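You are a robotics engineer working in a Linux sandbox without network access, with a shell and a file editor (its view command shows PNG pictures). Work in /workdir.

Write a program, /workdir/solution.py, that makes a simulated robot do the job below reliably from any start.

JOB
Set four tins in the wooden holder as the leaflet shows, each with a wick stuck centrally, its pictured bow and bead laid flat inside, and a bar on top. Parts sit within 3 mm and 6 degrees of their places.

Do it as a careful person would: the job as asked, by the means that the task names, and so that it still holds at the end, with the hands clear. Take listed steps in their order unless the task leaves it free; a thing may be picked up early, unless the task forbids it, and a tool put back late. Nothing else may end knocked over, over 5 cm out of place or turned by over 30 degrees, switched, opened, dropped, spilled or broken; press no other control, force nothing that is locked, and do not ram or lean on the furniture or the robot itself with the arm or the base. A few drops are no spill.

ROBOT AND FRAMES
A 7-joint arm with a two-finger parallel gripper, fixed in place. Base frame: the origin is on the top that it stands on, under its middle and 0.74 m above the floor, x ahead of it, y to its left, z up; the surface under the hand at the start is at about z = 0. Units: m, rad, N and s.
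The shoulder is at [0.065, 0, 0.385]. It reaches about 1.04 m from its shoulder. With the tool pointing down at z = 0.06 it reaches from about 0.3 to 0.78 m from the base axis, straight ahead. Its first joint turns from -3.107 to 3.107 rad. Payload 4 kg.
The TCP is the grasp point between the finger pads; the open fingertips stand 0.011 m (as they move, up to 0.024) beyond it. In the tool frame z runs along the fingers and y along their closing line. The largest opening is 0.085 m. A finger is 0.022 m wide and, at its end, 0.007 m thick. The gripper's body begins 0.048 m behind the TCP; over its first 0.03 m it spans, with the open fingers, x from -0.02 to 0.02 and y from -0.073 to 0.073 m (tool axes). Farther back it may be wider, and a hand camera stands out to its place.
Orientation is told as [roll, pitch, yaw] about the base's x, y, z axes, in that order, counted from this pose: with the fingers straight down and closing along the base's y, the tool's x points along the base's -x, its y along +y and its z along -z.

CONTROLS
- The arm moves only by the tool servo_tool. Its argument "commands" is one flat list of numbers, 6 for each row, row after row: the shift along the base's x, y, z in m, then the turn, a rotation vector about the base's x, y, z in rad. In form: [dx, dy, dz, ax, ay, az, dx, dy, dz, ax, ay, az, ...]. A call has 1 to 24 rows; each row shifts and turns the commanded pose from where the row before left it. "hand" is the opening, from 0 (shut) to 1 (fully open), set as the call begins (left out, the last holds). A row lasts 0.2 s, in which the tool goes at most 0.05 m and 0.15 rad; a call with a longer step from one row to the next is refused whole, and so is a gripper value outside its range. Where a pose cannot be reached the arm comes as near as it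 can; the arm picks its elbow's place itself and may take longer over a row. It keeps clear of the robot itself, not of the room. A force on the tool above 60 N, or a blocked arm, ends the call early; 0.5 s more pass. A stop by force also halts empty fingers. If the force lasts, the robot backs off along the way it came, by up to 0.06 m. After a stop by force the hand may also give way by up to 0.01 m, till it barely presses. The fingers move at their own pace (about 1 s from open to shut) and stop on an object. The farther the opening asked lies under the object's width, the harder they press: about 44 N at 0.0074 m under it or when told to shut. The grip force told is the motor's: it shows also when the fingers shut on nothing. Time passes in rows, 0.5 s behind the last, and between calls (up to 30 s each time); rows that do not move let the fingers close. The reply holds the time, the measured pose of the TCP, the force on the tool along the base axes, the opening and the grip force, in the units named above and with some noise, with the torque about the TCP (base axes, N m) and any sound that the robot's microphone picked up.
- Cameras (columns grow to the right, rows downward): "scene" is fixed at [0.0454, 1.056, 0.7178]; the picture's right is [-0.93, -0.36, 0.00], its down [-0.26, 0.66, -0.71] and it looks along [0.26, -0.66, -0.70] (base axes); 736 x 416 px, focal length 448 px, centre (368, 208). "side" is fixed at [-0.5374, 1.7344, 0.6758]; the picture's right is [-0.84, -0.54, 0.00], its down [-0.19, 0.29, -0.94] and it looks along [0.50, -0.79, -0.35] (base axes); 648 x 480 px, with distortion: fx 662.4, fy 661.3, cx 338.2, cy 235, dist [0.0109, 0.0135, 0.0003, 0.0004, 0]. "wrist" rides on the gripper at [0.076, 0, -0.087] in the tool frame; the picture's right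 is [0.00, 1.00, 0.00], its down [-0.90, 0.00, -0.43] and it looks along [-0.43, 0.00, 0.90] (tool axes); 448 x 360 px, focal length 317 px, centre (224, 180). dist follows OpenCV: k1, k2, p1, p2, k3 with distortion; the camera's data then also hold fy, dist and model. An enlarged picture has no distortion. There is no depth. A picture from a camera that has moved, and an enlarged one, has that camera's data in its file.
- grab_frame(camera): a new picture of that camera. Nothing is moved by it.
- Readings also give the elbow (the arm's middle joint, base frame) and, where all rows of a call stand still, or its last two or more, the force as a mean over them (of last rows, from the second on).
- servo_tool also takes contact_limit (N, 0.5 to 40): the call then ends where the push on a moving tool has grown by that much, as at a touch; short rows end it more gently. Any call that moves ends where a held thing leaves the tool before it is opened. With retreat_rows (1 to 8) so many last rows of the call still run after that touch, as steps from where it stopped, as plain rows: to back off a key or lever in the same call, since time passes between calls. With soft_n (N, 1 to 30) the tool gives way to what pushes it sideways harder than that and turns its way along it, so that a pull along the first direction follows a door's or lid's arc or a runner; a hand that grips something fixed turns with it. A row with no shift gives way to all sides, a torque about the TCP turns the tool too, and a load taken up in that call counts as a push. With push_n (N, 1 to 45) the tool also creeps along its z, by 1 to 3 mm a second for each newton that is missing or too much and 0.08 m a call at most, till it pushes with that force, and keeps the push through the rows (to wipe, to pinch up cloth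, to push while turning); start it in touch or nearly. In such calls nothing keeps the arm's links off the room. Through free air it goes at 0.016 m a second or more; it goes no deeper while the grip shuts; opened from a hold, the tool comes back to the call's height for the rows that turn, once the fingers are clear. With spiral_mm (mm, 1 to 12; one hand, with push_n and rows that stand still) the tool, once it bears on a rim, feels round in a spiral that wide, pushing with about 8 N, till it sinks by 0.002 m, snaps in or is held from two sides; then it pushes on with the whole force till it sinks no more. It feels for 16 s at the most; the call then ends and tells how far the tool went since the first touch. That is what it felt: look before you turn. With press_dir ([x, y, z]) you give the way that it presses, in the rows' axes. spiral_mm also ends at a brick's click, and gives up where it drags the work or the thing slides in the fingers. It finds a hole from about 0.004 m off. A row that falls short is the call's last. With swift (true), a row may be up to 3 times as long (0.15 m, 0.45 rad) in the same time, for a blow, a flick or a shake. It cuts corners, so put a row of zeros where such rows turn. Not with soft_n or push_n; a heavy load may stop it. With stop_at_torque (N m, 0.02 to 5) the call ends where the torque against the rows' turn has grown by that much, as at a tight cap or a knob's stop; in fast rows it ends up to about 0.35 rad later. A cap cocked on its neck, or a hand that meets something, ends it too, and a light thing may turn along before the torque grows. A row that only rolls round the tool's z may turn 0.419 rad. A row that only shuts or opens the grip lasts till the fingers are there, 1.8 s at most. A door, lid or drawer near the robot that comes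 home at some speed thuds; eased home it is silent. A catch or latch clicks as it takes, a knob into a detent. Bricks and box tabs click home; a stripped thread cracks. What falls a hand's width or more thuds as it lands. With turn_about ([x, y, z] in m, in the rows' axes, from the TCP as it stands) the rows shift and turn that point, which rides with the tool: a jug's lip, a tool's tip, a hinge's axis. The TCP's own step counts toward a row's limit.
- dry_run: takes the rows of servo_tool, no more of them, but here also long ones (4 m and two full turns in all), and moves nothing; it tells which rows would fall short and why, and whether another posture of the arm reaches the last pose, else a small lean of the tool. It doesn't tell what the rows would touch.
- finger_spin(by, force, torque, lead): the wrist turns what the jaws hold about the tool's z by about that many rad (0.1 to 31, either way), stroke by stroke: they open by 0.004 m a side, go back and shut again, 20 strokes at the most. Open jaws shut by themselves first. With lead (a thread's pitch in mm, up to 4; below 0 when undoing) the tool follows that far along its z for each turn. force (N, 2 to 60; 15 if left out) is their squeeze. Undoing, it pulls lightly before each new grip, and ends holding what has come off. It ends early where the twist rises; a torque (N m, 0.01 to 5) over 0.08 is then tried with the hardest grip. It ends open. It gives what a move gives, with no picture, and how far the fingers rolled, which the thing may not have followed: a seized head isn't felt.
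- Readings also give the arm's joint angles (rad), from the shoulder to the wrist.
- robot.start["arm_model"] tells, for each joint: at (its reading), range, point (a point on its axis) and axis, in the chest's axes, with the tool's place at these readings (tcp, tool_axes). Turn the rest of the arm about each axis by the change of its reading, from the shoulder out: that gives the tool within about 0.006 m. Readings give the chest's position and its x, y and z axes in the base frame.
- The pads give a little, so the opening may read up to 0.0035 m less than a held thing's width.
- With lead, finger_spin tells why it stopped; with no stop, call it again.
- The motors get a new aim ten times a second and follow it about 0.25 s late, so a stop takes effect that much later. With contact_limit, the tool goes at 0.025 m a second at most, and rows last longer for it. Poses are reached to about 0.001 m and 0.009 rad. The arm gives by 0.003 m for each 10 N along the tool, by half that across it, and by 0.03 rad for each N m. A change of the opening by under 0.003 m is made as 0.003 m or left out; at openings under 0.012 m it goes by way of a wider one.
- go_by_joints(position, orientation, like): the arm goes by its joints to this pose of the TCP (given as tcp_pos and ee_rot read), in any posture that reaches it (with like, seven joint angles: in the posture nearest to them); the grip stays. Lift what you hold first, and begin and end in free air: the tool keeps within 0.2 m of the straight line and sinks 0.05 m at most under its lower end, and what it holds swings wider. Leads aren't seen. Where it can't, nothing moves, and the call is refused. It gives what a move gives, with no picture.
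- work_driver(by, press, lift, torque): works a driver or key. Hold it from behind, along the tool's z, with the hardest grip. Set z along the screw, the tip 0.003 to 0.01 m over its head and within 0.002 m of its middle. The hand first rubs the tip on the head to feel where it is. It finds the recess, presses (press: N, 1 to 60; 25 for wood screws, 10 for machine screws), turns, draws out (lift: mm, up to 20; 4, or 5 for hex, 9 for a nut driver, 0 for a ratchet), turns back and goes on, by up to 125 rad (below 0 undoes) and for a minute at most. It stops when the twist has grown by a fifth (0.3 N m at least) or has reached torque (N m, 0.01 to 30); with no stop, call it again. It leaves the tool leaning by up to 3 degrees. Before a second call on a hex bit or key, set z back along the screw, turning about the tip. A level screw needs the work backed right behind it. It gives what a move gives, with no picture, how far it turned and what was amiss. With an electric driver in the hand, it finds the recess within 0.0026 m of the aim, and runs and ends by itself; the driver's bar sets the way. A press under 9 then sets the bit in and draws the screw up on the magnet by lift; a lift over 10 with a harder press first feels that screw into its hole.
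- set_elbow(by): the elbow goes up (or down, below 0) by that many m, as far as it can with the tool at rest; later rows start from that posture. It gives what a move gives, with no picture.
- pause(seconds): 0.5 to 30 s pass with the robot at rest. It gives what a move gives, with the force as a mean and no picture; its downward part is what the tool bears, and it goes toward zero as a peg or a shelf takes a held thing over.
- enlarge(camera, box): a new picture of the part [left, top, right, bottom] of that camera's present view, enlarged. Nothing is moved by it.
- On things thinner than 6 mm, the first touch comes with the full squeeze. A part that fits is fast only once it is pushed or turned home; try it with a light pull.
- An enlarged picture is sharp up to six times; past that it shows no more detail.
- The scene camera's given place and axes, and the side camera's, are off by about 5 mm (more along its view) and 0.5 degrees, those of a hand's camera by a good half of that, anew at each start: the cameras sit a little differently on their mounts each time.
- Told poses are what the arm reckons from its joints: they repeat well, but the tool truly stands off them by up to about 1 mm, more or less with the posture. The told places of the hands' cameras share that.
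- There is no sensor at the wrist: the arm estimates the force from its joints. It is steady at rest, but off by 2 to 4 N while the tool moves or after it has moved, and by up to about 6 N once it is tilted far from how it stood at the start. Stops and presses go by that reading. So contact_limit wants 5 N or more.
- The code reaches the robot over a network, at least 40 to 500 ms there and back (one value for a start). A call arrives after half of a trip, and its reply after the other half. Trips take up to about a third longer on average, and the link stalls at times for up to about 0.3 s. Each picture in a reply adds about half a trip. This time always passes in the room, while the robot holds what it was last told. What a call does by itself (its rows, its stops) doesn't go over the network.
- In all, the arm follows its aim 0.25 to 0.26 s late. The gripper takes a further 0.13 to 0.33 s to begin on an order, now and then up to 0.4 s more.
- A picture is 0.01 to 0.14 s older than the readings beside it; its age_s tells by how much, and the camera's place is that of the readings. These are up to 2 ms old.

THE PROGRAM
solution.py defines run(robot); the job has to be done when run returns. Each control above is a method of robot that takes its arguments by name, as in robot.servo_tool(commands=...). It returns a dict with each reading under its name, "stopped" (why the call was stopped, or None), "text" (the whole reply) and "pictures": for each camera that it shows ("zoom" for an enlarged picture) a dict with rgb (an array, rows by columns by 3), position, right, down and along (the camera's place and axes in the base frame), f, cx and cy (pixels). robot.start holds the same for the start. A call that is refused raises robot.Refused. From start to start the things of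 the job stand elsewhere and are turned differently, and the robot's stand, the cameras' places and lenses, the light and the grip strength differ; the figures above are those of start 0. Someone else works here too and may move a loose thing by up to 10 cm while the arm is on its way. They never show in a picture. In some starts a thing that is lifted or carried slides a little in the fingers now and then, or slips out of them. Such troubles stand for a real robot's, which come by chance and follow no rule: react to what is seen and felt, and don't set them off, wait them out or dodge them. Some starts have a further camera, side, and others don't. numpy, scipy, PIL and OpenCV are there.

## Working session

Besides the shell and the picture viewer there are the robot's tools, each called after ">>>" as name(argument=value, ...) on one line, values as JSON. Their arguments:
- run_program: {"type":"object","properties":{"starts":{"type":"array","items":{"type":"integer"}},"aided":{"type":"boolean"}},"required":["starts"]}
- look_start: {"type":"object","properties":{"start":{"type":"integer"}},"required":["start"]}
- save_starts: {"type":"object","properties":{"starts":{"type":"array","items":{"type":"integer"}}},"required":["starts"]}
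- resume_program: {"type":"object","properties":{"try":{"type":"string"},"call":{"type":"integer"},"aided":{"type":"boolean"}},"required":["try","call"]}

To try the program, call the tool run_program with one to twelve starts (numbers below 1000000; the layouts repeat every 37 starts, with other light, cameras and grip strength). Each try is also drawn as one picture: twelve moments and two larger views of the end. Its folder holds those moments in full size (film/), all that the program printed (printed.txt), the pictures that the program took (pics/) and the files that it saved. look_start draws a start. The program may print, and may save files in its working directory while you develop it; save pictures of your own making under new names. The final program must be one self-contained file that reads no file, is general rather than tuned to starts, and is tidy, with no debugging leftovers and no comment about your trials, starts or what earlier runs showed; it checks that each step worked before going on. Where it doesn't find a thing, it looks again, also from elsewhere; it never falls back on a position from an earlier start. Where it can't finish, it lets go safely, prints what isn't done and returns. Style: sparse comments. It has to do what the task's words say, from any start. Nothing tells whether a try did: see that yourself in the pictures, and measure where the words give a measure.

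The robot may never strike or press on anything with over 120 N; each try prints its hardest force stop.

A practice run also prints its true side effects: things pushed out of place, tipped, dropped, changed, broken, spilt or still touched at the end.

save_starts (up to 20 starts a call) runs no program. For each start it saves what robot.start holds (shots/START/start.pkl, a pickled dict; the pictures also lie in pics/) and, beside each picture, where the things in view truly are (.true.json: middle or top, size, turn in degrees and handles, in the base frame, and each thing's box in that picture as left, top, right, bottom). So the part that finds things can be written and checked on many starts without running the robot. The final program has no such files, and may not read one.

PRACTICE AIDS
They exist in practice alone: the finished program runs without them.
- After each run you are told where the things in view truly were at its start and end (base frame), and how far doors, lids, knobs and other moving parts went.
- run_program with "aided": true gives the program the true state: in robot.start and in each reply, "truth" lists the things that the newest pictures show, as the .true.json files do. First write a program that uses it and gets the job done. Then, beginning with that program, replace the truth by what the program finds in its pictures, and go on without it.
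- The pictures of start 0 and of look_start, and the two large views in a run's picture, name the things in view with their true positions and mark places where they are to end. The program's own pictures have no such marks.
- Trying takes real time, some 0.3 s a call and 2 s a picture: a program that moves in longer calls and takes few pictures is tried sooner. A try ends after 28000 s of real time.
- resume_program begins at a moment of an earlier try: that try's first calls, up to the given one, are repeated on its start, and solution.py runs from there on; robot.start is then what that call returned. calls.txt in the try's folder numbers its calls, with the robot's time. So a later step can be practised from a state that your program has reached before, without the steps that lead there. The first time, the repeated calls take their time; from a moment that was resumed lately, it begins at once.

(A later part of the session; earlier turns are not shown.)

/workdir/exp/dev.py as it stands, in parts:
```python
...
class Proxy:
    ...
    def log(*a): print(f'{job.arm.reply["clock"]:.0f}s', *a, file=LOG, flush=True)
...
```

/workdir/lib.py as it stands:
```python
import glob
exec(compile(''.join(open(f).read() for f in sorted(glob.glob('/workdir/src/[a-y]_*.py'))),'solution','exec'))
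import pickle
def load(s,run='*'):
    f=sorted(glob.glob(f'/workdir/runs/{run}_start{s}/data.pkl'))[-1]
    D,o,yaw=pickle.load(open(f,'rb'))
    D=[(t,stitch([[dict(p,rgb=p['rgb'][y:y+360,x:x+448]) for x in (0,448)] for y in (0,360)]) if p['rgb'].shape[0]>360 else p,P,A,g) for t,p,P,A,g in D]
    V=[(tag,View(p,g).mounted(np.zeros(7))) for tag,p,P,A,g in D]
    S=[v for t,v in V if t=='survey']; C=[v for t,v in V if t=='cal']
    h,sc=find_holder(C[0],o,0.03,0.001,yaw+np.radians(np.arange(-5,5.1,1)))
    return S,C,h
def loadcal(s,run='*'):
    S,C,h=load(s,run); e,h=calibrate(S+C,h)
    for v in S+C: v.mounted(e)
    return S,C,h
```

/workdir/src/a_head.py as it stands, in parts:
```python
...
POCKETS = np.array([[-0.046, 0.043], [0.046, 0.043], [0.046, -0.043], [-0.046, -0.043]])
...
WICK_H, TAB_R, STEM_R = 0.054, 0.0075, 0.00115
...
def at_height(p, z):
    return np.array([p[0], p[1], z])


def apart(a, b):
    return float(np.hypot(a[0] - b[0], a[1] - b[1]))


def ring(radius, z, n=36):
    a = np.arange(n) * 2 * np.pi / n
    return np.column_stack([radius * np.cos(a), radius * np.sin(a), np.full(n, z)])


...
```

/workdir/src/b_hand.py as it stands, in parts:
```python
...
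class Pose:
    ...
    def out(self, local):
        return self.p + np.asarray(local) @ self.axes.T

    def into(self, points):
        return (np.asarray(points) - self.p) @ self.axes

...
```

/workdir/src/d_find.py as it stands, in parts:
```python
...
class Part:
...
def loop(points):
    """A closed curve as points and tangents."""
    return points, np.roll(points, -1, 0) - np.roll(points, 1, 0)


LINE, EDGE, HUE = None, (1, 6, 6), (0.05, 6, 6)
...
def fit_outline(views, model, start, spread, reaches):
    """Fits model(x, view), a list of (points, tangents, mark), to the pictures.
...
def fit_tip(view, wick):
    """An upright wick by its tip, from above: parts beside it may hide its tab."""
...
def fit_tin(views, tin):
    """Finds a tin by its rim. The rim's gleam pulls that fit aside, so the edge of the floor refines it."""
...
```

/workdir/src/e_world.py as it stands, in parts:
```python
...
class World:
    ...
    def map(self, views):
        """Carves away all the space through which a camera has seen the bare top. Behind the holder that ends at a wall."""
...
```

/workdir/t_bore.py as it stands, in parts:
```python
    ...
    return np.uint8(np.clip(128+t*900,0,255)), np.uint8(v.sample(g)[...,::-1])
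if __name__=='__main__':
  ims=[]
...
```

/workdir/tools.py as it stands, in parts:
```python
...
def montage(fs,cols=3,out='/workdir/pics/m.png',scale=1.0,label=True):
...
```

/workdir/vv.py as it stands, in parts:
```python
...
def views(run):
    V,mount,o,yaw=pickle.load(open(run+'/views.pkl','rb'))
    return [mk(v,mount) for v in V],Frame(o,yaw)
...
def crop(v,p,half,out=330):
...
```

```bash
cd /workdir && for s in 13 16 17; do ls runs/077_start$s/state_b* | sed 's/.*state_//; s/.pkl//' | sort -t_ -k2 -n | tr '\n' ' '; echo; done; cat runs/079_start17/log.txt; ./cl 077 17 700 1900 170
```

```text
bow0_446 bow1_610 bow2_684 bow2_796 bow3_893 bead0_998 bead0_1016 bead0_1055 bow0_1074 bead0_1212 bead0_1247 bow0_1265 bead0_1401 bead0_1434 bow0_1453 bead0_1589 bead0_1648 bow0_1665 bead0_1802 bead0_1840 bow0_1859 bead0_2007 bead1_2059 bead1_2088 bow1_2110 bead1_2114 bead1_2168 bow1_2190 bead1_2194 bead1_2251 bow1_2274 bead1_2278 bead2_2335 bead3_2373 bead3_2398 bow3_2420 bead3_2488 bead3_2526 bow3_2546 bead3_2612 bar0_2667 bar0_2699 bead0_2719 bead0_2723 bow0_2745 bead0_2886 bead0_2922 bow0_2943 bead0_3076 bar0_3126 bar0_3155 bead0_3171 bead0_3175 bow0_3195 bead0_3328 bead0_3369 bow0_3392 bead0_3534 bar0_3609 bar0_3653 bead0_3674 bead0_3678 bow0_3697 bead0_3844 bead0_3880 bow0_3898 bead0_4038 bead0_4071 bow0_4091 bead0_4245 bead0_4283 bow0_4304 
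bow0_450 bow1_607 bow2_768 bow2_791 bow3_818 bow3_837 bead0_907 bead0_929 bead0_992 bow0_1015 bead0_1019 bead0_1070 bow0_1096 bead0_1101 bead0_1184 bow0_1209 bead0_1276 bead0_1340 bow0_1361 bead0_1387 bead0_1425 bow0_1448 bead0_1496 bead1_1560 bow1_1660 bead1_1665 bow1_1787 bead1_1792 bead1_1936 bow1_1959 bead1_2016 bead1_2073 bow1_2096 bead1_2150 bead1_2199 bow1_2221 bead1_2225 bead2_2278 bead2_2305 bead3_2368 bead3_2399 bead3_2662 bow3_2685 bead3_2751 bead3_2892 bow3_2912 bead3_2994 bead3_3028 bow3_3048 bead3_3124 bead3_3184 bow3_3202 bead3_3237 bead3_3272 bow3_3377 bead3_3382 bead3_3407 bead3_3469 bow3_3490 bead3_3585 bead3_3620 bow3_3640 bead3_3645 bead3_3683 bow3_3704 bead3_3798 bead3_3909 bow3_3929 bead3_4016 bead3_4074 bow3_4092 bead3_4128 bead3_4163 bow3_4269 bead3_4274 bow3_4374 bead3_4378 bow3_4399 bead3_4504 bead3_4613 bow3_4632 bead3_4725 bead3_4805 bow3_4903 
bow0_422 bow1_539 bow2_626 bow3_716 bead0_796 bead0_823 bow0_845 bead0_932 bead0_987 bow0_1007 bead0_1011 bead0_1064 bow0_1082 bead0_1136 bead0_1188 bow0_1297 bead0_1302 bow0_1325 bead0_1357 bead0_1409 bow0_1431 bead0_1454 bead0_1519 bow0_1540 bead0_1600 bead0_1650 bow0_1672 bead0_1710 bead0_1847 bead0_1946 bead0_2043 bead0_2142 bead0_2238 bead0_2335 bead0_2434 
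!! Stopping: a label is not where it was
!! Not done: bow 1, bead 1, bead 2, bead 3, bead 4, bar 1, bar 2, bar 3, bar 4
!! real 3
711s I #55 3 | tin [-0.03 -0.54] m0.18 t0 | wick [-2.05 -0.92] m0.75 t0
711s PLAN 0 bow [ 57.03 -152.79 4. ] yaw 0.1 sc 0.85 cost 0.0 twist -0.72 w 0.032
765s I #60 0 | tin [0.16 0.2 ] m0.09 t0 | wick [-1.3 0.17] m0.49 | bow [ 9.44 -1.96] -6.8 m1.14 t6
765s W withdraw 0 ('bead',)
800s I #62 0 | tin [0.26 0.41] m0.16 t0 | wick [0.16 0.2 ] m0.08 | bow [10.6 -0.72] -0.9 m0.66 t5
831s I #64 0 | tin [0.49 0.13] m0.17 t0 | wick [ 0.37 -0.07] m0.12 | bow [11.1 -0.69] -0.2 m0.76 t5
861s I #66 0 | tin [0.39 0.34] m0.17 t0 | wick [0.29 0.14] m0.11 | bow [11.5 -0.58] -0.2 m0.86 t5
888s I #68 0 | tin [0.43 0.25] m0.17 t0 | wick [0.31 0. ] m0.10 | bow [12.11 -1.13] 0.4 m1.09 t0
916s I #70 0 | tin [0.14 0.1 ] m0.06 t0 | wick [ 0.06 -0.06] m0.06 | bow [11.71 -0.7 ] 0.5 m0.93 t0
916s PLAN 1 bow [ 15.16 -152.85 4. ] yaw 10.0 sc 0.84 cost 0.0 twist -0.62 w 0.032
959s I #75 1 | tin [-0.45 -0.19] m0.16 t0 | wick [-2.32 0.58] m0.80 t0 | bow [ 9.79 -0.25] 0.5 m0.53 t6
994s I #77 1 | tin [0.35 0.75] m0.28 t0 | wick [-1.45 1.52] m0.70 t0 | bow [11.2 1.03] 3.5 m0.83 t5
1024s I #79 1 | tin [0.35 0.79] m0.29 t0 | wick [-1.49 1.58] m0.72 t0 | bow [12.68 1.1 ] 1.4 m1.25 t0
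1052s I #81 1 | tin [0.1 0.51] m0.17 t0 | wick [-1.74 1.27] m0.72 t0 | bow [11.54 1.18] 0.2 m0.93 t0
1078s I #83 1 | tin [-0.35 -0.23] m0.14 t0 | wick [-2.21 0.57] m0.76 t0 | bow [11.07 -0.22] 0.2 m0.82 t0
1078s PLAN 2 bow [ -69.03 -152.77 4. ] yaw -15.0 sc 0.86 cost 0.0 twist -1.26 w 0.032
1128s I #88 2 | tin [-0.26 -0.23] m0.12 t0 | wick [-1.99 -0.03] m0.66 t0 | bow [ 9.87 -0.63] 0.1 m0.52 t6
1163s I #90 2 | tin [0.2 0.36] m0.14 t0 | wick [-1.5 0.6] m0.58 t0 | bow [10.9 0.52] 1.2 m0.70 t5
1189s I #92 2 | tin [0.36 0.4 ] m0.18 t0 | wick [-1.38 0.63] m0.59 t0 | bow [12.11 0.49] 0.4 m1.03 t0
1213s I #94 2 | tin [0.32 0.42] m0.17 t0 | wick [-1.45 0.64] m0.59 t0 | bow [12.49 0.86] 0.6 m1.17 t0
1241s I #96 2 | tin [ 0.03 -0.04] m0.02 t0 | wick [-1.75 0.22] m0.60 t0 | bow [11.36 -0.46] 0.8 m0.81 t0
1241s PLAN 3 bow [ -27.16 -152.74 4. ] yaw 20.0 sc 0.85 cost 0.0 twist -0.53 w 0.032
1285s I #101 3 | tin [ 0.32 -0.43] m0.18 t0 | wick [-1.7 -0.69] m0.68 t0 | bow [10.74 -0.74] -0.8 m0.68
1309s I #103 3 | tin [0.51 0.1 ] m0.17 t0 | wick [-1.52 -0.06] m0.68 t0 | bow [11.78 -0.75] -0.1 m0.95
1338s I #105 3 | tin [0.54 0.01] m0.18 t0 | wick [-1.48 -0.16] m0.68 t0 | bow [11.94 0.07] -0.1 m0.97
1361s I #107 3 | tin [ 0.54 -0.03] m0.18 t0 | wick [-1.44 -0.19] m0.66 t0 | bow [11.77 -0.41] 0.1 m0.93
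1385s I #109 3 | tin [ 0.54 -0.03] m0.18 t0 | wick [-1.46 -0.23] m0.67 t0 | bow [11.6 -0.95] 0.3 m0.92
1385s PLAN 0 bead [ -69.07 -198.81 4. ] yaw -142.1 sc 0.88 cost 0.0 twist 0.16 w 0.022
1433s I #114 0 | tin [-0.32 0.25] m0.14 t0 | wick [-1.83 -0.06] m0.61 | bow [11.76 -0.29] 0.7 m1.02 t0 | bead [-13.64 3.91] minf t38
1433s W withdraw 0 ('bead',)
1433s PLAN None bead [-59.64 46.91 8. ] yaw 45.0 sc 0.95 cost 0.0 direct False lean [-6. -3. 0.] twist -1.52 w 0.0172
1472s parked
1480s I #117 0 | tin [-0.28 -0.43] m0.17 t0 | wick [-1.22 -0.51] m0.44 | bow [11.99 -1.27] m1.10 t0
1480s W withdraw 0 ('bead',)
1518s I #119 0 | tin [-0.43 0.05] m0.14 t0 | wick [-1.51 -0.18] m0.51 | bow [11.14 -0.44] -0.1 m0.87 t0
1546s I #121 0 | tin [-0.35 0.04] m0.12 t0 | wick [-1.85 -0.51] m0.64 | bow [12.04 -0.36] -0.2 m1.11 t0
1572s I #123 0 | tin [-0.42 0.12] m0.14 t0 | wick [-2. -0.35] m0.68 | bow [11.39 -0.83] 0.1 m0.98 t0
1600s I #125 0 | tin [-0.34 -0.03] m0.11 t0 | wick [-0.48 -0.26] m0.18 | bow [11.21 -0.31] m0.86 t0
1624s I #127 0 | tin [-0.42 -0.03] m0.14 t0 | wick [-1.81 -0.47] m0.62 | bow [11.27 -0.72] 0.2 m0.92 t0
1645s W examined bead [-159.78 41.11 0. ] yaw 135.0 sc 0.94 flat False [0. 0. 1.] TRUE [-159.02 41.08 7. ] yaw 34 tilt 38
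1662s W roll True [ 2.59 -2.33 0. ] 4 tilt 38
1680s W examined bead [-155.45 41.63 0. ] yaw 135.0 sc 0.94 flat False [0. 0. 1.] TRUE [-154.07 41.79 7. ] yaw 40 tilt 0
1680s W stood True 40 tilt 0
1680s PLAN 0 bead [-155.45 41.63 0. ] yaw 135.0 sc 0.94 cost 0.0 twist -0.07 w 0.022
1733s I #138 0 | tin [-0.36 -0.03] m0.12 t0 | wick [-1.86 -0.42] m0.64 | bow [11.34 -0.68] 1.1 m0.92 t0 | bead [-14.13 -2.03] minf t38
1733s W withdraw 0 ('bead',)
1733s PLAN None bead [-60.13 40.97 8. ] yaw 45.0 sc 0.96 cost 0.0 direct False lean [-4. -5. 0.] twist -1.09 w 0.0172
1769s parked
1774s I #141 0 | tin [-0.28 -0.48] m0.19 t0 | wick [-1.21 -0.42] m0.43 | bow [11.38 -0.9 ] 1.3 m0.89 t0
1799s W examined bead [-161.3 40.49 0. ] yaw 105.0 sc 0.94 flat False [0. 0. 1.] TRUE [-160.43 41.08 7. ] yaw 15 tilt 38
1816s W roll True [-2.33 4.67 0. ] 5 tilt 38
1832s W examined bead [-165.77 41.96 0. ] yaw 105.0 sc 0.94 flat False [0. 0. 1.] TRUE [-164.67 42.49 7. ] yaw 20 tilt 0
1832s W stood True 20 tilt 0
1832s PLAN 0 bead [-165.77 41.96 0. ] yaw 105.0 sc 0.94 cost 0.0 twist -0.09 w 0.022
1883s I #152 0 | tin [-0.24 -0.49] m0.18 t0 | wick [-1.33 -0.7 ] m0.50 | bow [11.69 -1.01] 1.5 m0.98 t0 | bead [-14.08 1.51] minf t38
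1883s W withdraw 0 ('bead',)
1883s PLAN None bead [-60.08 44.51 8. ] yaw 45.0 sc 0.95 cost 0.0 direct False lean [-5. -4. 0.] twist -1.39 w 0.0172
```

```bash
cd /workdir && cat vv.py; grep -E "INSPECT #(60|62|64|66|114|117|125|127) " runs/077_start17/log.txt | cut -c1-200; grep -E "INSPECT.* 0 \|" runs/077_start17/log.txt | head -3
```

```text
from lib import *
from tools import *
def views(run):
    V,mount,o,yaw=pickle.load(open(run+'/views.pkl','rb'))
    return [mk(v,mount) for v in V],Frame(o,yaw)
def mk(v,mount):
    rgb,told,f,c,gap=v
    return View(dict(rgb=rgb,position=told[0],right=told[1][0],down=told[1][1],along=told[1][2],f=f,cx=c[0]+.5,cy=c[1]+.5),gap).mounted(mount)
def survey(run,n=1):
    V,mount,o,yaw=pickle.load(open(f'{run}/survey{n}.pkl','rb'))
    return [mk(v,mount) for v in V],Frame(o,yaw)
def bgr(v,mask=False):
    im=v.rgb.clip(0,255).astype(np.uint8)[:,:,::-1].copy()
    if mask:
        cs,_=cv2.findContours(np.uint8(v.free<.5),cv2.RETR_LIST,cv2.CHAIN_APPROX_NONE); cv2.drawContours(im,cs,-1,(0,0,255),1)
    return im
def dots(im,v,pts,col=(0,255,0)):
    for p in v.project(pts): cv2.circle(im,tuple(int(round(x*8)) for x in p),8,col,-1,cv2.LINE_AA,3)
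    return im
import re
np.set_printoptions(suppress=True,precision=2,linewidth=200)
def looks(run):
    V,h=views(run); L={}
    for l in open(run+'/log.txt'):
        m=re.search(r'look #(\d+) (\w+) \[(.*?)\] yaw (\S+)(?: ax \[(.*?)\])?',l)
        if m:
            x=np.array(m[3].split(),float)/1000
            L[int(m[1])]=Part(m[2],h.out(x[:2],x[2]),h.yaw+np.radians(float(m[4])),np.array(m[5].split(),float) if m[5] else UP)
    return V,h,L
def show(run,ks,cols=3,scale=1.0,marks=True):
    V,h,L=looks(run); ims=[]
    for k in ks:
        im=bgr(V[k],marks)
        if k in L and marks: dots(im,V[k],body_points(L[k]))
        cv2.putText(im,str(k),(3,14),0,.5,(0,255,255)); ims.append(im)
    montage(ims,cols,scale=scale)
def crop(v,p,half,out=330):
    c=v.project(p); r=half*v.scale(p); s=out/2/r
    M=np.array([[s,0,out/2-s*c[0]],[0,s,out/2-s*c[1]]])
    im=cv2.warpAffine(bgr(v),M,(out,out),flags=cv2.INTER_CUBIC)
    def mark(P,col=(0,255,0)):
        for q in v.project(P)*s+M[:,2]: cv2.circle(im,tuple(int(x) for x in q),1,col,-1)
        return im
    return im,mark
765s INSPECT #60 0 | tin [0.16 0.2 ] 0.0 m0.09 s1.00 t0 | wick [-1.3   0.17] 0.0 m0.49 s1.00 | bow [ 9.44 -1.96] -6.8 m1.14 s0.93 t6
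800s INSPECT #62 0 | tin [0.26 0.41] 0.0 m0.16 s1.00 t0 | wick [0.16 0.2 ] 0.0 m0.08 s0.92 | bow [10.6  -0.72] -0.9 m0.66 s0.93 t5
831s INSPECT #64 0 | tin [0.49 0.13] 0.0 m0.17 s1.00 t0 | wick [ 0.37 -0.07] 0.0 m0.12 s0.80 | bow [11.1  -0.69] -0.2 m0.76 s0.93 t5
861s INSPECT #66 0 | tin [0.39 0.34] 0.0 m0.17 s1.00 t0 | wick [0.29 0.14] 0.0 m0.11 s0.85 | bow [11.5  -0.58] -0.2 m0.86 s0.93 t5
1433s INSPECT #114 0 | tin [-0.32  0.25] 0.0 m0.14 s1.00 t0 | wick [-1.83 -0.06] 0.0 m0.61 s0.82 | bow [11.76 -0.29] 0.7 m1.02 s0.93 t0 | bead [-13.64   3.91] 0.0 minf s0.95 t38
1480s INSPECT #117 0 | tin [-0.28 -0.43] 0.0 m0.17 s1.00 t0 | wick [-1.22 -0.51] 0.0 m0.44 s1.00 | bow [11.99 -1.27] 0.0 m1.10 s0.92 t0
1600s INSPECT #125 0 | tin [-0.34 -0.03] 0.0 m0.11 s1.00 t0 | wick [-0.48 -0.26] 0.0 m0.18 s0.86 | bow [11.21 -0.31] 0.0 m0.86 s0.92 t0
1624s INSPECT #127 0 | tin [-0.42 -0.03] 0.0 m0.14 s1.00 t0 | wick [-1.81 -0.47] 0.0 m0.62 s0.93 | bow [11.27 -0.72] 0.2 m0.92 s0.92 t0
215s INSPECT #3 0 | tin [-0.3 -0. ] 0.0 m0.10 s1.00 t0
459s INSPECT #30 0 | tin [0.13 0.37] 0.0 m0.13 s1.00 t0 | wick [-1.32  0.27] 0.0 m0.48 s1.00
765s INSPECT #60 0 | tin [0.16 0.2 ] 0.0 m0.09 s1.00 t0 | wick [-1.3   0.17] 0.0 m0.49 s1.00 | bow [ 9.44 -1.96] -6.8 m1.14 s0.93 t6
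```

```bash
cd /workdir && cat > /tmp/a.py <<'E'
from vv import *
V,h=views('runs/077_start17')
ims=[]
for k in (30,60,62,64,114,117,125,127):
    v=V[k]; p=h.out(POCKETS[0]+[-0.0015,0],0.062)
    im,mark=crop(v,p,0.008,300); cv2.putText(im,str(k),(3,14),0,.5,(0,255,255)); ims.append(im)
montage(ims,4)
E
cat lib.py | head -20; PYTHONPATH=. python /tmp/a.py
```

```text
import glob
exec(compile(''.join(open(f).read() for f in sorted(glob.glob('/workdir/src/[a-y]_*.py'))),'solution','exec'))
import pickle
def load(s,run='*'):
    f=sorted(glob.glob(f'/workdir/runs/{run}_start{s}/data.pkl'))[-1]
    D,o,yaw=pickle.load(open(f,'rb'))
    D=[(t,stitch([[dict(p,rgb=p['rgb'][y:y+360,x:x+448]) for x in (0,448)] for y in (0,360)]) if p['rgb'].shape[0]>360 else p,P,A,g) for t,p,P,A,g in D]
    V=[(tag,View(p,g).mounted(np.zeros(7))) for tag,p,P,A,g in D]
    S=[v for t,v in V if t=='survey']; C=[v for t,v in V if t=='cal']
    h,sc=find_holder(C[0],o,0.03,0.001,yaw+np.radians(np.arange(-5,5.1,1)))
    return S,C,h
def loadcal(s,run='*'):
    S,C,h=load(s,run); e,h=calibrate(S+C,h)
    for v in S+C: v.mounted(e)
    return S,C,hTraceback (most recent call last):
  File "/tmp/a.py", line 1, in <module>
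    from vv import *
  File "/workdir/vv.py", line 1, in <module>
    from lib import *
  File "/workdir/lib.py", line 2, in <module>
    exec(compile(''.join(open(f).read() for f in sorted(glob.glob('/workdir/src/[a-y]_*.py'))),'solution','exec'))
    ~~~~^^^^^^^^^^^^^^^^^^^^^^^^^^^^^^^^^^^^^^^^^^^^^^^^^^^^^^^^^^^^^^^^^^^^^^^^^^^^^^^^^^^^^^^^^^^^^^^^^^^^^^^^^^
  File "solution", line 7, in <module>
    D=[(t,stitch([[dict(p,rgb=p['rgb'][y:y+360,x:x+448]) for x in (0,448)] for y in (0,360)]) if p['rgb'].shape[0]>360 else p,P,A,g) for t,p,P,A,g in D]
    ^^^^^^
ModuleNotFoundError: No module named 'cv2'
```

View /workdir/pics/m.png

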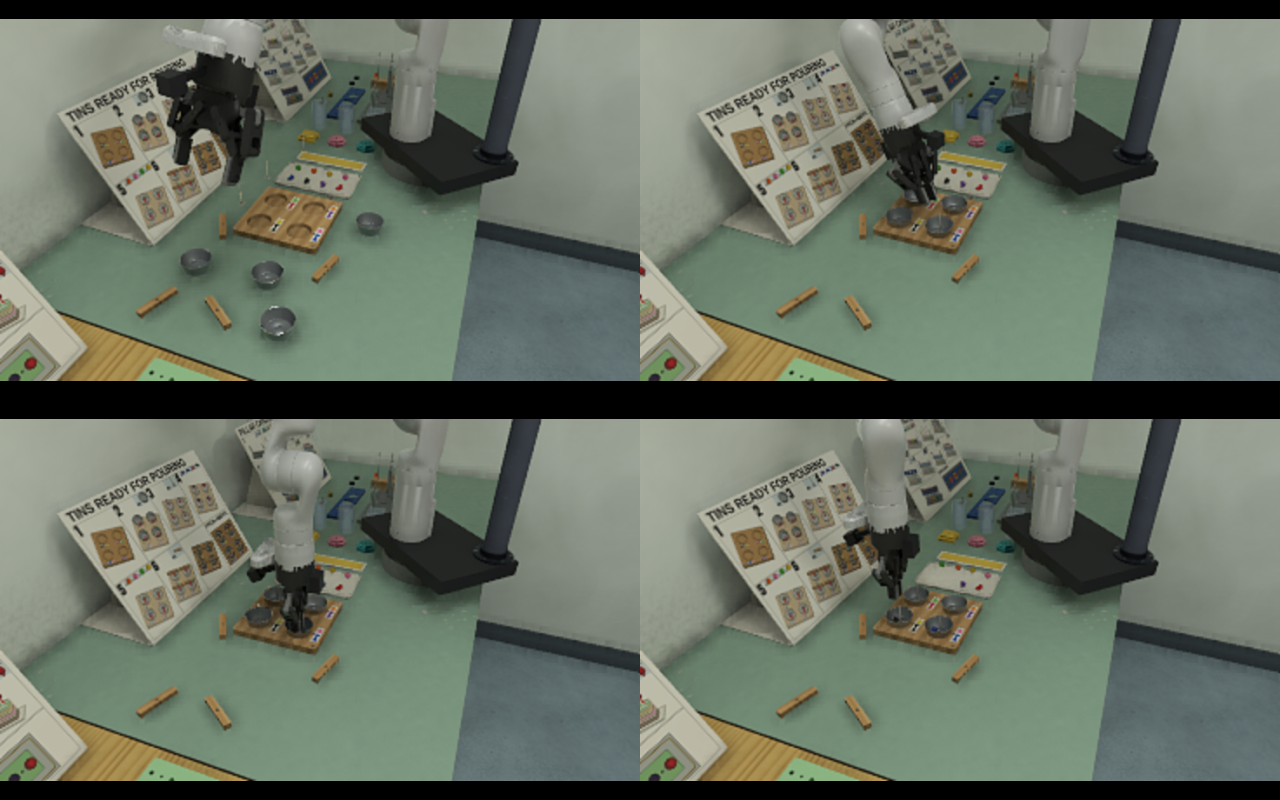

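```bash
cd /workdir && python - < /tmp/a.py
```

```text
(no output)
```

View /workdir/pics/m.png

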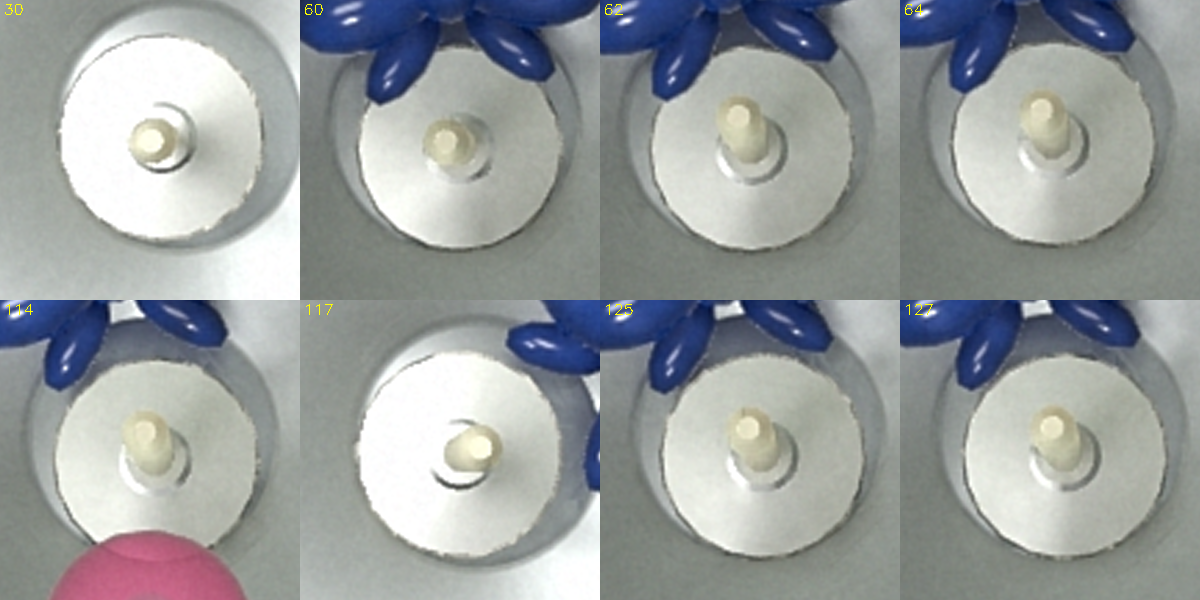

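```bash
cd /workdir && cat > an6.py <<'E'
from vv import *
import sys,glob
from multiprocessing import Pool
def fit2(view,wick,mode):
    tip, along = loop(ring(STEM_R, WICK_H - 0.0004, 16)); tab, round_tab = loop(ring(TAB_R, 0.0008, 40))
    def model(x,view):
        f=at_height(x,wick.foot[2])
        return {'tab':[(f+tab,round_tab,EDGE)],'both':[(f+tab,round_tab,EDGE),(f+tip,along,HUE)]}[mode]
    fits=[fit_outline([view],model,wick.foot[:2]+by[:2],np.array([0.002,0.002]),(0.0012,0.0008,0.0005)) for by in [np.zeros(3),*ring(0.0015,0,6)]]
    x,sh=max(fits,key=lambda f:np.mean(f[1])-30*apart(f[0],wick.foot))
    return replace(wick,foot=at_height(x,wick.foot[2]),score=np.mean(sh))
def one(run):
    V,h=views(run); out=[]
    for l in open(run+'/log.txt'):
        m=re.search(r'INSPECT #(\d+) (\d) \| tin \[(.*?)\].*\| wick \[(.*?)\]',l)
        if not m or '| bar' in l: continue
        v=V[int(m[1])]; k=int(m[2]); t=np.array(m[3].split(),float)/1000; w=np.array(m[4].split(),float)/1000
        tin=fit_tin([v],Part('tin',h.out(POCKETS[k]+t,0.006)))
        wick=Part('wick',at_height(tin.foot+h.out(w-t)-h.out([0,0]),0.008))
        r=[fit_tip(v,wick),fit2(v,wick,'tab'),fit2(v,wick,'both')]
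        out.append((run,k,int(m[1]),[(h.into(x.foot)-h.into(tin.foot))*1000 for x in r],[x.score for x in r],'| bead' in l))
    return out
if __name__=='__main__':
    runs=sum((glob.glob(f'runs/{r}_start*') for r in sys.argv[1:]),[])
    R=sum(Pool(4).map(one,runs),[]); pickle.dump(R,open('/tmp/an6.pkl','wb'))
    G={}
    for r in R: G.setdefault(r[:2],[]).append(r)
    D=[]
    for g,rs in G.items():
        X=np.array([r[3] for r in rs]); med=np.median(X.reshape(-1,2),0)
        for r,x in zip(rs,X): D.append((x-med)[:,0]); 
        for r,x in zip(rs,X):
            if abs(x-med)[1:,0].max()>0.5: print(r[:3],x.ravel(),med,np.array(r[4]),r[5])
    D=np.array(D); print(len(D),'mean',D.mean(0),'sd',D.std(0),'p90',np.percentile(abs(D),90,axis=0),'>0.5',(abs(D)>0.5).sum(0))
    S=np.array([r[4] for r in R]); print('score pct',np.percentile(S,[0,1,5,50],axis=0))
E
nproc; time python an6.py 070 071 077
```

```text
2
Still running in the background as job /tmp/bash_jobs.1000/dcc2ba529673 (pid 14134).
```

>>> resume_program(try="077_start17", call=796, aided=true)

```text
start 17: the program ran to its end; ended at 1526 s after 82 calls; force stops 0; side effects: none; picture: runs/080_start17/film.png
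truly, at the start (base frame, m): unwicked tin middle [0.559, 0.328, 0.013], turned 7.0 degrees; tabbed wick middle [0.322, 0.1, 0.027], turned 30.0 degrees; puffy black bow middle [0.423, -0.003, 0.008], turned -125.0 degrees; large yellow bead middle [0.361, -0.006, 0.011], turned -135.0 degrees; wick bar middle [0.729, 0.336, 0.006], turned 148.0 degrees; unwicked tin middle [0.793, 0.197, 0.013], turned -52.0 degrees; tabbed wick middle [0.468, 0.011, 0.027], turned 127.0 degrees; puffy red bow middle [0.364, 0.056, 0.008], turned -150.0 degrees; large green bead middle [0.42, -0.065, 0.011], turned -135.0 degrees; wick bar middle [0.655, 0.155, 0.006], turned 120.0 degrees; unwicked tin middle [0.594, 0.46, 0.013], turned 36.0 degrees; tabbed wick middle [0.301, -0.072, 0.033], turned -180.0 degrees; puffy blue bow middle [0.453, -0.033, 0.008], turned -135.0 degrees; large pink bead middle [0.331, 0.024, 0.011], turned -135.0 degrees; wick bar middle [0.739, 0.148, 0.006], turned -24.0 degrees; unwicked tin middle [0.675, 0.251, 0.013], turned -89.0 degrees
truly, at the end (base frame, m): unwicked tin middle [0.518, 0.179, 0.019], turned -7.0 degrees; tabbed wick middle [0.521, 0.054, 0.035], turned 65.0 degrees; puffy black bow middle [0.581, 0.124, 0.022], turned 173.0 degrees; large yellow bead middle [0.593, 0.136, 0.024], turned 25.0 degrees; wick bar middle [0.729, 0.336, 0.006], turned 148.0 degrees; unwicked tin middle [0.458, 0.118, 0.019], turned -52.0 degrees; tabbed wick middle [0.578, 0.137, 0.044], turned 110.0 degrees; puffy red bow middle [0.531, 0.044, 0.013], turned -134.0 degrees; large green bead middle [0.42, -0.065, 0.011], turned -135.0 degrees; wick bar middle [0.655, 0.155, 0.006], turned 120.0 degrees; unwicked tin middle [0.523, 0.053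, 0.019], turned -39.0 degrees; tabbed wick middle [0.456, 0.119, 0.035], turned -131.0 degrees; puffy blue bow middle [0.528, 0.17, 0.013], turned -135.0 degrees; large pink bead middle [0.51, 0.189, 0.016], turned 167.0 degrees; wick bar middle [0.739, 0.148, 0.006], turned -24.0 degrees; unwicked tin middle [0.577, 0.135, 0.028], turned -149.0 degrees
Stopping: a label is not where it was
Not done: bow 1, bead 3, bead 4, bar 1, bar 2, bar 3, bar 4
real 53
```

```bash
cd /workdir; SKIP='glide' ./cl 080 17 0 3000 190; ./tr 080 17 45 82; cat /tmp/bash_jobs.1000/dcc2ba529673/stdout
```

```text
1391s I #1 0 | tin [0.13 0.09] m0.05 t0 | wick [ 0.01 -0.12] m0.08 | bow [11.69 -0.72] 0.6 m0.92 t0
1391s PLAN 0 bead [ -69.07 -198.81 4. ] yaw -142.1 sc 0.88 cost 0.0 twist 0.16 w 0.022
1400s look #2 bead [ -68.48 -198.52 4. ] yaw -142.1 sc 0.95 d [0.59 0.29] 0.0 TRUE [ -67.67 -198.58 11. ] yaw 0 tilt 0
1405s feel [ -0.52 -0.08 -14.07] False z 33.3 F [-0.1 0.9 -1.5]
1413s took gap 0.0145 17.2
1417s look #3 tin [-45.62 43.26 6. ] yaw 45.0 sc 1.00 d [0.26 0.17] 0.0 TRUE [-45.17 43.26 19. ] yaw 128 tilt 0
1417s look #4 bead [-58.11 42.62 72.08] yaw 158.3 sc 0.95 d [ 0.04 -0.38] 0.0 TRUE [-57.9 43.26 79. ] yaw -58 tilt 2
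1436s STOP stopped in row 3: the force on the tool changed by as much as was asked
1438s STOP stopped in row 1: the force on the tool changed by as much as was asked
1438s feel [-0. -0. -6.] True z 37.9 F [ 0.1 0.5 -1.5]
1450s I #6 0 | tin [ 0.22 -0.05] m0.07 t0 | wick [ 0.16 -0.28] m0.11 | bow [13.22 0.5 ] 0.1 m1.37 t0 | bead [-12.99 0.73] m0.33 t0
1456s I #8 1 | tin [-0.28 -0.17] m0.11 t0 | wick [-2.09 0.75] m0.74 t0 | bow [11.14 -0.15] 0.2 m0.81 t0
1456s PLAN 1 bead [ -27.16 -198.63 4. ] yaw -97.5 sc 0.84 cost 0.0 twist 0.02 w 0.022
1465s look #9 bead [ -26.57 -198.41 4. ] yaw -97.5 sc 0.93 d [0.59 0.22] 0.0 TRUE [ -25.25 -198.56 11. ] yaw 0 tilt 0
1473s feel [ 0.57 0.24 -13.37] False z 34.4 F [-1.2 -0.4 -1. ]
1483s took gap 0.0145 18.7
1487s look #10 tin [45.74 42.94 6. ] yaw 45.0 sc 1.00 d [0.02 0.11] 0.0 TRUE [46.75 43.31 19. ] yaw 44 tilt 0
1487s look #11 bead [31.99 42.98 71.88] yaw -142.5 sc 0.92 d [-0.22 -0.48] 0.0 TRUE [32.61 43.3 79. ] yaw -46 tilt 1
1508s feel [-0. -0. -6.] True z 38.1 F [0.2 0.2 0.5]
!! Stopping: a label is not where it was
!! Not done: bow 1, bead 3, bead 4, bar 1, bar 2, bar 3, bar 4
!! real 53
45 1465s 17 [-203.8 -152 -2 354.1 392.3 1263.1] -> [367.6 -5 99.2] [1 2 3136] q [-0.2 0.68 -0.24 2.32 0.75 0.22 -0.74] F [-0 1 -1] 0.022 
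47 1468s 5 [1.1 0 -51.5 1 2 5.6] -> [369 -5.4 47.2] [2 -2 -3140] q [-0.03 0.82 -0.01 2.31 0.8 0.01 -0.78] F [0 0 -1] 0.022 
48 1469s 1 [-0.2 0.2 0.3 0 0 0] -> [369.8 -4.4 47.4] [2 -2 -3140] q [-0.02 0.82 -0.01 2.31 0.8 0.01 -0.78] F [-0 0 -1] 0.022 
49 1470s 1 [-0.6 -0.3 0.2 0 0 0] -> [368.2 -5.1 48.3] [2 -2 -3140] q [-0.03 0.82 -0.01 2.32 0.8 0.01 -0.78] F [-0 1 -1] 0.022 
50 1471s 1 [0.2 0.1 -0.3 0 0 0] -> [368.1 -5.2 47.1] [2 -2 -3140] q [-0.02 0.82 -0 2.32 0.8 0 -0.78] F [-1 0 -1] 0.022 
51 1473s 5 [0.6 0.2 -13.4 0 0 0] -> [369.3 -4.6 34.2] [2 -2 -3140] q [0.01 0.86 0.04 2.31 0.8 -0.04 -0.78] F [-1 -0 -1] 0.022 
52 1474s 1 [-0.3 -0.2 -0.2 0 0 0] -> [369.2 -4.6 34.4] [2 -2 -3140] q [0.01 0.86 0.04 2.31 0.8 -0.04 -0.78] F [-1 -0 -1] 0.022 
53 1475s 1 [-0.3 -0.2 -0.3 0 0 0] -> [368.4 -5.7 33.2] [2 -4 -3140] q [0.01 0.87 0.05 2.31 0.8 -0.05 -0.78] F [-2 0 -2] 0.022 
54 1477s 1 [0.1 0.4 0.3 0 0 0] -> [368.7 -4.9 33.6] [2 -2 -3140] q [0.02 0.87 0.04 2.31 0.8 -0.05 -0.78] F [-1 -0 -2] 0.022 
55 1478s 1 [0 0 0 0 0 0] -> [368.4 -4.9 33.4] [2 -2 -3140] q [0.02 0.87 0.04 2.31 0.8 -0.05 -0.78] F [-1 -0 -2] 0.0145 
56 1480s 2 [0 0 0 0 0 0] -> [368.4 -5 33.4] [2 -2 -3140] q [0.02 0.87 0.04 2.31 0.8 -0.05 -0.78] F [-1 -0 -2] 0.0145 
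57 1481s 3 [0 0 12 0 0 0] -> [368.6 -5 46.1] [2 -2 -3140] q [-0.02 0.83 0 2.32 0.8 0 -0.78] F [0 0 -2] 0.0145 
58 1483s 3 [0 0 30 0 0 0] -> [368.5 -4.8 75.8] [2 -2 -3140] q [-0.12 0.74 -0.13 2.32 0.78 0.13 -0.75] F [-0 1 -2] 0.0145 
59 1487s 13 [209.7 122.9 25.6 0.1 0 -781.2] -> [578.5 118.5 101.3] [-2 0 2358] q [0.06 0.92 -0.28 1.54 0.33 0.73 -1.26] F [-0 2 -0] 0.0145 
62 1489s 1 [1.3 -1.3 0 0 0 0] -> [579.2 116.5 101.6] [-2 0 2360] q [0.06 0.92 -0.28 1.54 0.33 0.73 -1.26] F [0 2 -1] 0.0145 
63 1491s 5 [0.6 0.7 -59.7 -0 -0 -2] -> [580.3 117.9 42] [-2 0 2360] q [0.08 1.02 -0.23 1.53 0.34 0.62 -1.27] F [-1 1 -0] 0.0145 
64 1492s 1 [-0.3 -0.4 -0 0 0 0] -> [580 116.9 42.1] [-2 0 2360] q [0.08 1.02 -0.23 1.53 0.34 0.62 -1.27] F [-0 1 -0] 0.0145 
65 1497s 17 [-1.4 1.4 0 0 0 0] -> [577.8 119.3 42.1] [-2 0 2360] q [0.09 1.02 -0.23 1.54 0.34 0.62 -1.27] F [-0 -0 0] 0.0145 
66 1498s 1 [2 -2.1 0 0 0 0] -> [580.2 117.2 42] [-2 0 2358] q [0.08 1.02 -0.23 1.53 0.34 0.62 -1.27] F [-1 0 -0] 0.0145 
67 1499s 2 [-0.4 -0 -0.1 0 0 0] -> [579.7 116.4 41.9] [-2 0 2360] q [0.08 1.02 -0.23 1.53 0.34 0.62 -1.27] F [-0 1 -0] 0.0145 
68 1500s 1 [0 0.4 0 0 0 0] -> [579.3 117.8 41.8] [-2 0 2360] q [0.09 1.02 -0.23 1.53 0.34 0.62 -1.27] F [0 0 -0] 0.0145 
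69 1502s 1 [0.2 -0.3 0.1 0 0 0] -> [579.4 117.7 41.9] [-2 0 2360] q [0.08 1.02 -0.23 1.53 0.34 0.62 -1.27] F [0 0 -0] 0.0145 
70 1504s 9 [-0.7 0.7 0 0 0 0] -> [579.4 117.7 41.9] [-2 0 2360] q [0.08 1.02 -0.23 1.53 0.34 0.62 -1.27] F [0 0 -0] 0.0145 
71 1506s 2 [-0.1 0.1 0 0 0 0] -> [578.4 118.2 42.1] [-2 0 2360] q [0.09 1.02 -0.23 1.54 0.34 0.62 -1.27] F [0 0 -0] 0.0145 
72 1507s 3 [0 0 -6 0 0 0] -> [578.9 117.8 37.9] [-4 0 2360] q [0.09 1.03 -0.23 1.53 0.34 0.61 -1.27] F [-0 0 4] 0.0145 
73 1508s 1 [0 0 1.8 0 0 0] -> [578.7 117.7 37.9] [-2 0 2360] q [0.09 1.03 -0.23 1.53 0.34 0.61 -1.27] F [0 0 0] 0.0145 
74 1510s 1 [0 0 0 0 0 0] -> [578.6 117.7 38] [-2 0 2360] q [0.09 1.03 -0.23 1.53 0.34 0.61 -1.27] F [0 0 0] 0.0171 
75 1511s 1 [0 0 0 0 0 0] -> [578.6 117.7 38] [-2 0 2360] q [0.09 1.03 -0.23 1.53 0.34 0.61 -1.27] F [0 0 0] 0.0171 
76 1513s 5 [0.2 -0.2 12 0 0 0] -> [578.4 117.9 49.2] [-2 0 2360] q [0.07 1.01 -0.26 1.54 0.36 0.64 -1.29] F [0 1 -2] 0.0171 
77 1515s 5 [0 0 58 0 0 0] -> [578.4 118.1 108.1] [-4 2 2360] q [0.06 0.9 -0.28 1.54 0.33 0.74 -1.26] F [-1 2 -3] 0.0171 
78 1517s 1 [0 0 0 0 0 0] -> [578.1 118 107.3] [-2 0 2360] q [0.06 0.91 -0.28 1.54 0.33 0.74 -1.26] F [-1 2 -2] 0.0853 
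79 1521s 15 [-28.6 -9.8 -6.6 -107.7 -487.9 1009.1] -> [549.7 108.2 100.4] [-2 445 -2880] q [0.41 0.79 0.3 2.14 0.8 -0.31 -0.82] F [-0 1 -1] 0.0853 
81 1524s 3 [0 0 40 0 0 0] -> [549.6 107.6 141] [-2 445 -2880] q [0.3 0.67 0.15 2.13 0.9 -0.15 -0.87] F [-0 1 -2] 0.0853 
82 1526s 2 [0 0 58.8 0 0 0] -> [550.2 108.2 198.7] [-2 445 -2880] q [-0.01 0.55 -0.28 2.08 0.94 0.14 -0.85] F [-1 1 -2] 0.0853 
2
```

```bash
cd /workdir && cat /tmp/bash_jobs.1000/dcc2ba529673/stdout; ps aux --sort=-%cpu | head -6 | cut -c1-150; cat an5.py; python an5.py 070 071 077 | cut -c1-170
```

```text
2
USER       PID %CPU %MEM    VSZ   RSS TTY      STAT START   TIME COMMAND
root        51  0.8  0.0      0     0 ?        S    Dec27   6:45 [kswapd0]
root     14181  0.7  0.0      0     0 ?        I    05:21   0:01 [kworker/0:2-virtio_vsock]
import re,glob,numpy as np,sys
num=r'(-?[\d.]+(?:e-?\d+)?)'
for f in sorted(sum([glob.glob(f'runs/{r}_*/log.txt') for r in sys.argv[1:]],[])):
    L=open(f).read().split('\n'); out=[]; cur=None; last={}
    for i,l in enumerate(L):
        m=re.search(r'look #\d+ bead \[ *'+num+' +'+num+' +'+num+r' *\].* d \[ *'+num+' +'+num+r' *\]',l)
        if m and float(m[3])>50:
            t=re.search(r'TRUE \[ *'+num+' +'+num+' +'+num,l); cur=[float(t[3])-7-float(m[3]) if t else np.nan]
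        m=re.search(r'INSPECT #\d+ (\d) \| tin \[ *'+num+' +'+num,l)
        if m:
            k=int(m[1]); t=np.array([float(m[2]),float(m[3])])
            b=re.search(r'bead \[ *'+num+' +'+num+r' *\] \S+ m(\S+)',l)
            if cur and b:
                d=t-last[k]; out.append(f"{'BAD' if b[3]=='inf' else 'ok'} z{cur[0]:.1f} tin {d[0]:.1f},{d[1]:.1f} b{float(b[1])-t[0]:.1f},{float(b[2])-t[1]:.1f}"); cur=None
            last[k]=t
    if out: print(f[5:16],' | '.join(out[:12]))
070_start10 ok znan tin -0.1,0.0 b-13.3,0.1 | ok znan tin 0.0,0.1 b-14.4,0.3 | ok znan tin -0.0,-0.1 b-14.2,-0.1 | ok znan tin -0.2,0.0 b-13.7,0.1 | BAD znan tin 0.1,-0.1
070_start2/ ok znan tin -0.2,0.4 b-13.9,0.3 | BAD znan tin -0.2,-0.1 b-16.0,1.1 | BAD znan tin 0.5,-0.3 b-7.4,11.8 | ok znan tin 0.3,-0.1 b-15.0,0.3 | BAD znan tin 0.0,-0
070_start3/ BAD znan tin 0.1,-0.3 b-15.6,-1.3 | ok znan tin 0.2,0.1 b-14.5,0.4 | ok znan tin 0.0,0.1 b-13.9,0.3 | ok znan tin 0.0,0.2 b-14.2,-0.0 | ok znan tin -0.0,0.0 b
070_start5/ ok znan tin -0.1,0.2 b-15.5,3.2 | ok znan tin -0.0,-0.1 b-14.6,0.3 | ok znan tin 0.1,0.0 b-14.1,-0.1 | ok znan tin 0.1,-0.1 b-14.1,-0.2 | ok znan tin -0.1,-0.
070_start6/ BAD znan tin 0.3,-0.2 b-14.5,-1.1 | BAD znan tin -0.0,0.2 b-13.8,-2.2 | ok znan tin -0.4,0.5 b-14.4,-0.0 | ok znan tin -0.0,0.1 b-14.4,0.8 | ok znan tin -0.2,
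070_start8/ ok znan tin 0.1,-0.0 b-13.7,0.4 | ok znan tin -0.2,0.2 b-14.2,-0.6 | ok znan tin -0.2,0.5 b-13.9,-0.1 | ok znan tin 0.1,-0.1 b-14.5,-0.4
071_start0/ BAD znan tin 0.0,0.1 b-15.4,-1.2 | ok znan tin 0.2,-0.1 b-14.0,-0.1 | ok znan tin -0.0,-0.2 b-14.0,0.4 | ok znan tin -0.1,0.9 b-15.0,0.4 | BAD znan tin -0.0,0
071_start1/ ok znan tin -0.0,-0.1 b-13.0,-0.1 | ok znan tin 0.0,-0.0 b-14.1,0.6 | ok znan tin 0.1,0.7 b-15.3,1.5 | ok znan tin -0.1,0.1 b-13.9,1.1 | ok znan tin -0.0,-0.5
071_start11 ok znan tin -1.1,0.3 b-14.6,-0.5 | ok znan tin -0.0,0.0 b-14.2,-0.2 | BAD znan tin 0.1,0.8 b-14.2,2.4 | ok znan tin 0.2,-0.2 b-12.9,0.2 | ok znan tin -0.4,0.2
071_start4/ ok znan tin 0.0,0.0 b-14.5,-0.0 | ok znan tin -0.0,0.1 b-15.5,0.3 | BAD znan tin -0.7,0.1 b-15.6,2.7 | ok znan tin 0.0,0.0 b-14.3,-0.0 | ok znan tin -0.3,-0.7
077_start12 ok z0.7 tin 0.0,0.1 b-13.1,0.2 | ok z0.4 tin -0.2,0.2 b-14.0,-0.4 | ok z0.7 tin -0.1,0.1 b-13.8,-0.3 | ok znan tin -0.2,-0.4 b-14.4,-0.7
077_start13 ok z0.1 tin -0.1,0.1 b-13.0,-2.7 | ok z-0.2 tin -0.0,0.1 b-13.7,0.6 | BAD z0.2 tin -0.0,-0.0 b-12.7,-2.5 | ok z0.4 tin 0.1,-0.0 b-13.9,0.9 | ok z0.3 tin 0.0,-
077_start15 ok z1.2 tin 0.0,0.1 b-13.3,0.1 | BAD z0.9 tin 0.0,-0.1 b-13.0,-5.6 | ok z0.9 tin -0.1,-0.1 b-14.6,-0.5 | ok z0.5 tin -0.0,0.0 b-13.3,0.3 | BAD znan tin -0.7,-
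077_start16 ok z-0.1 tin 0.3,0.0 b-14.7,0.4 | BAD z0.4 tin 0.1,0.7 b-15.4,2.4 | BAD z-0.0 tin 0.2,-0.5 b-15.3,0.3 | ok z0.0 tin -0.1,0.2 b-15.0,0.6 | BAD z0.3 tin 0.1,0.2
077_start17 BAD z0.2 tin -0.5,0.1 b-13.3,3.7 | BAD z0.2 tin 0.1,0.0 b-13.8,-2.0 | BAD z0.9 tin 0.0,-0.0 b-13.8,2.0 | BAD z0.7 tin 0.1,0.0 b-15.9,3.1 | BAD z1.3 tin -0.1,0
```

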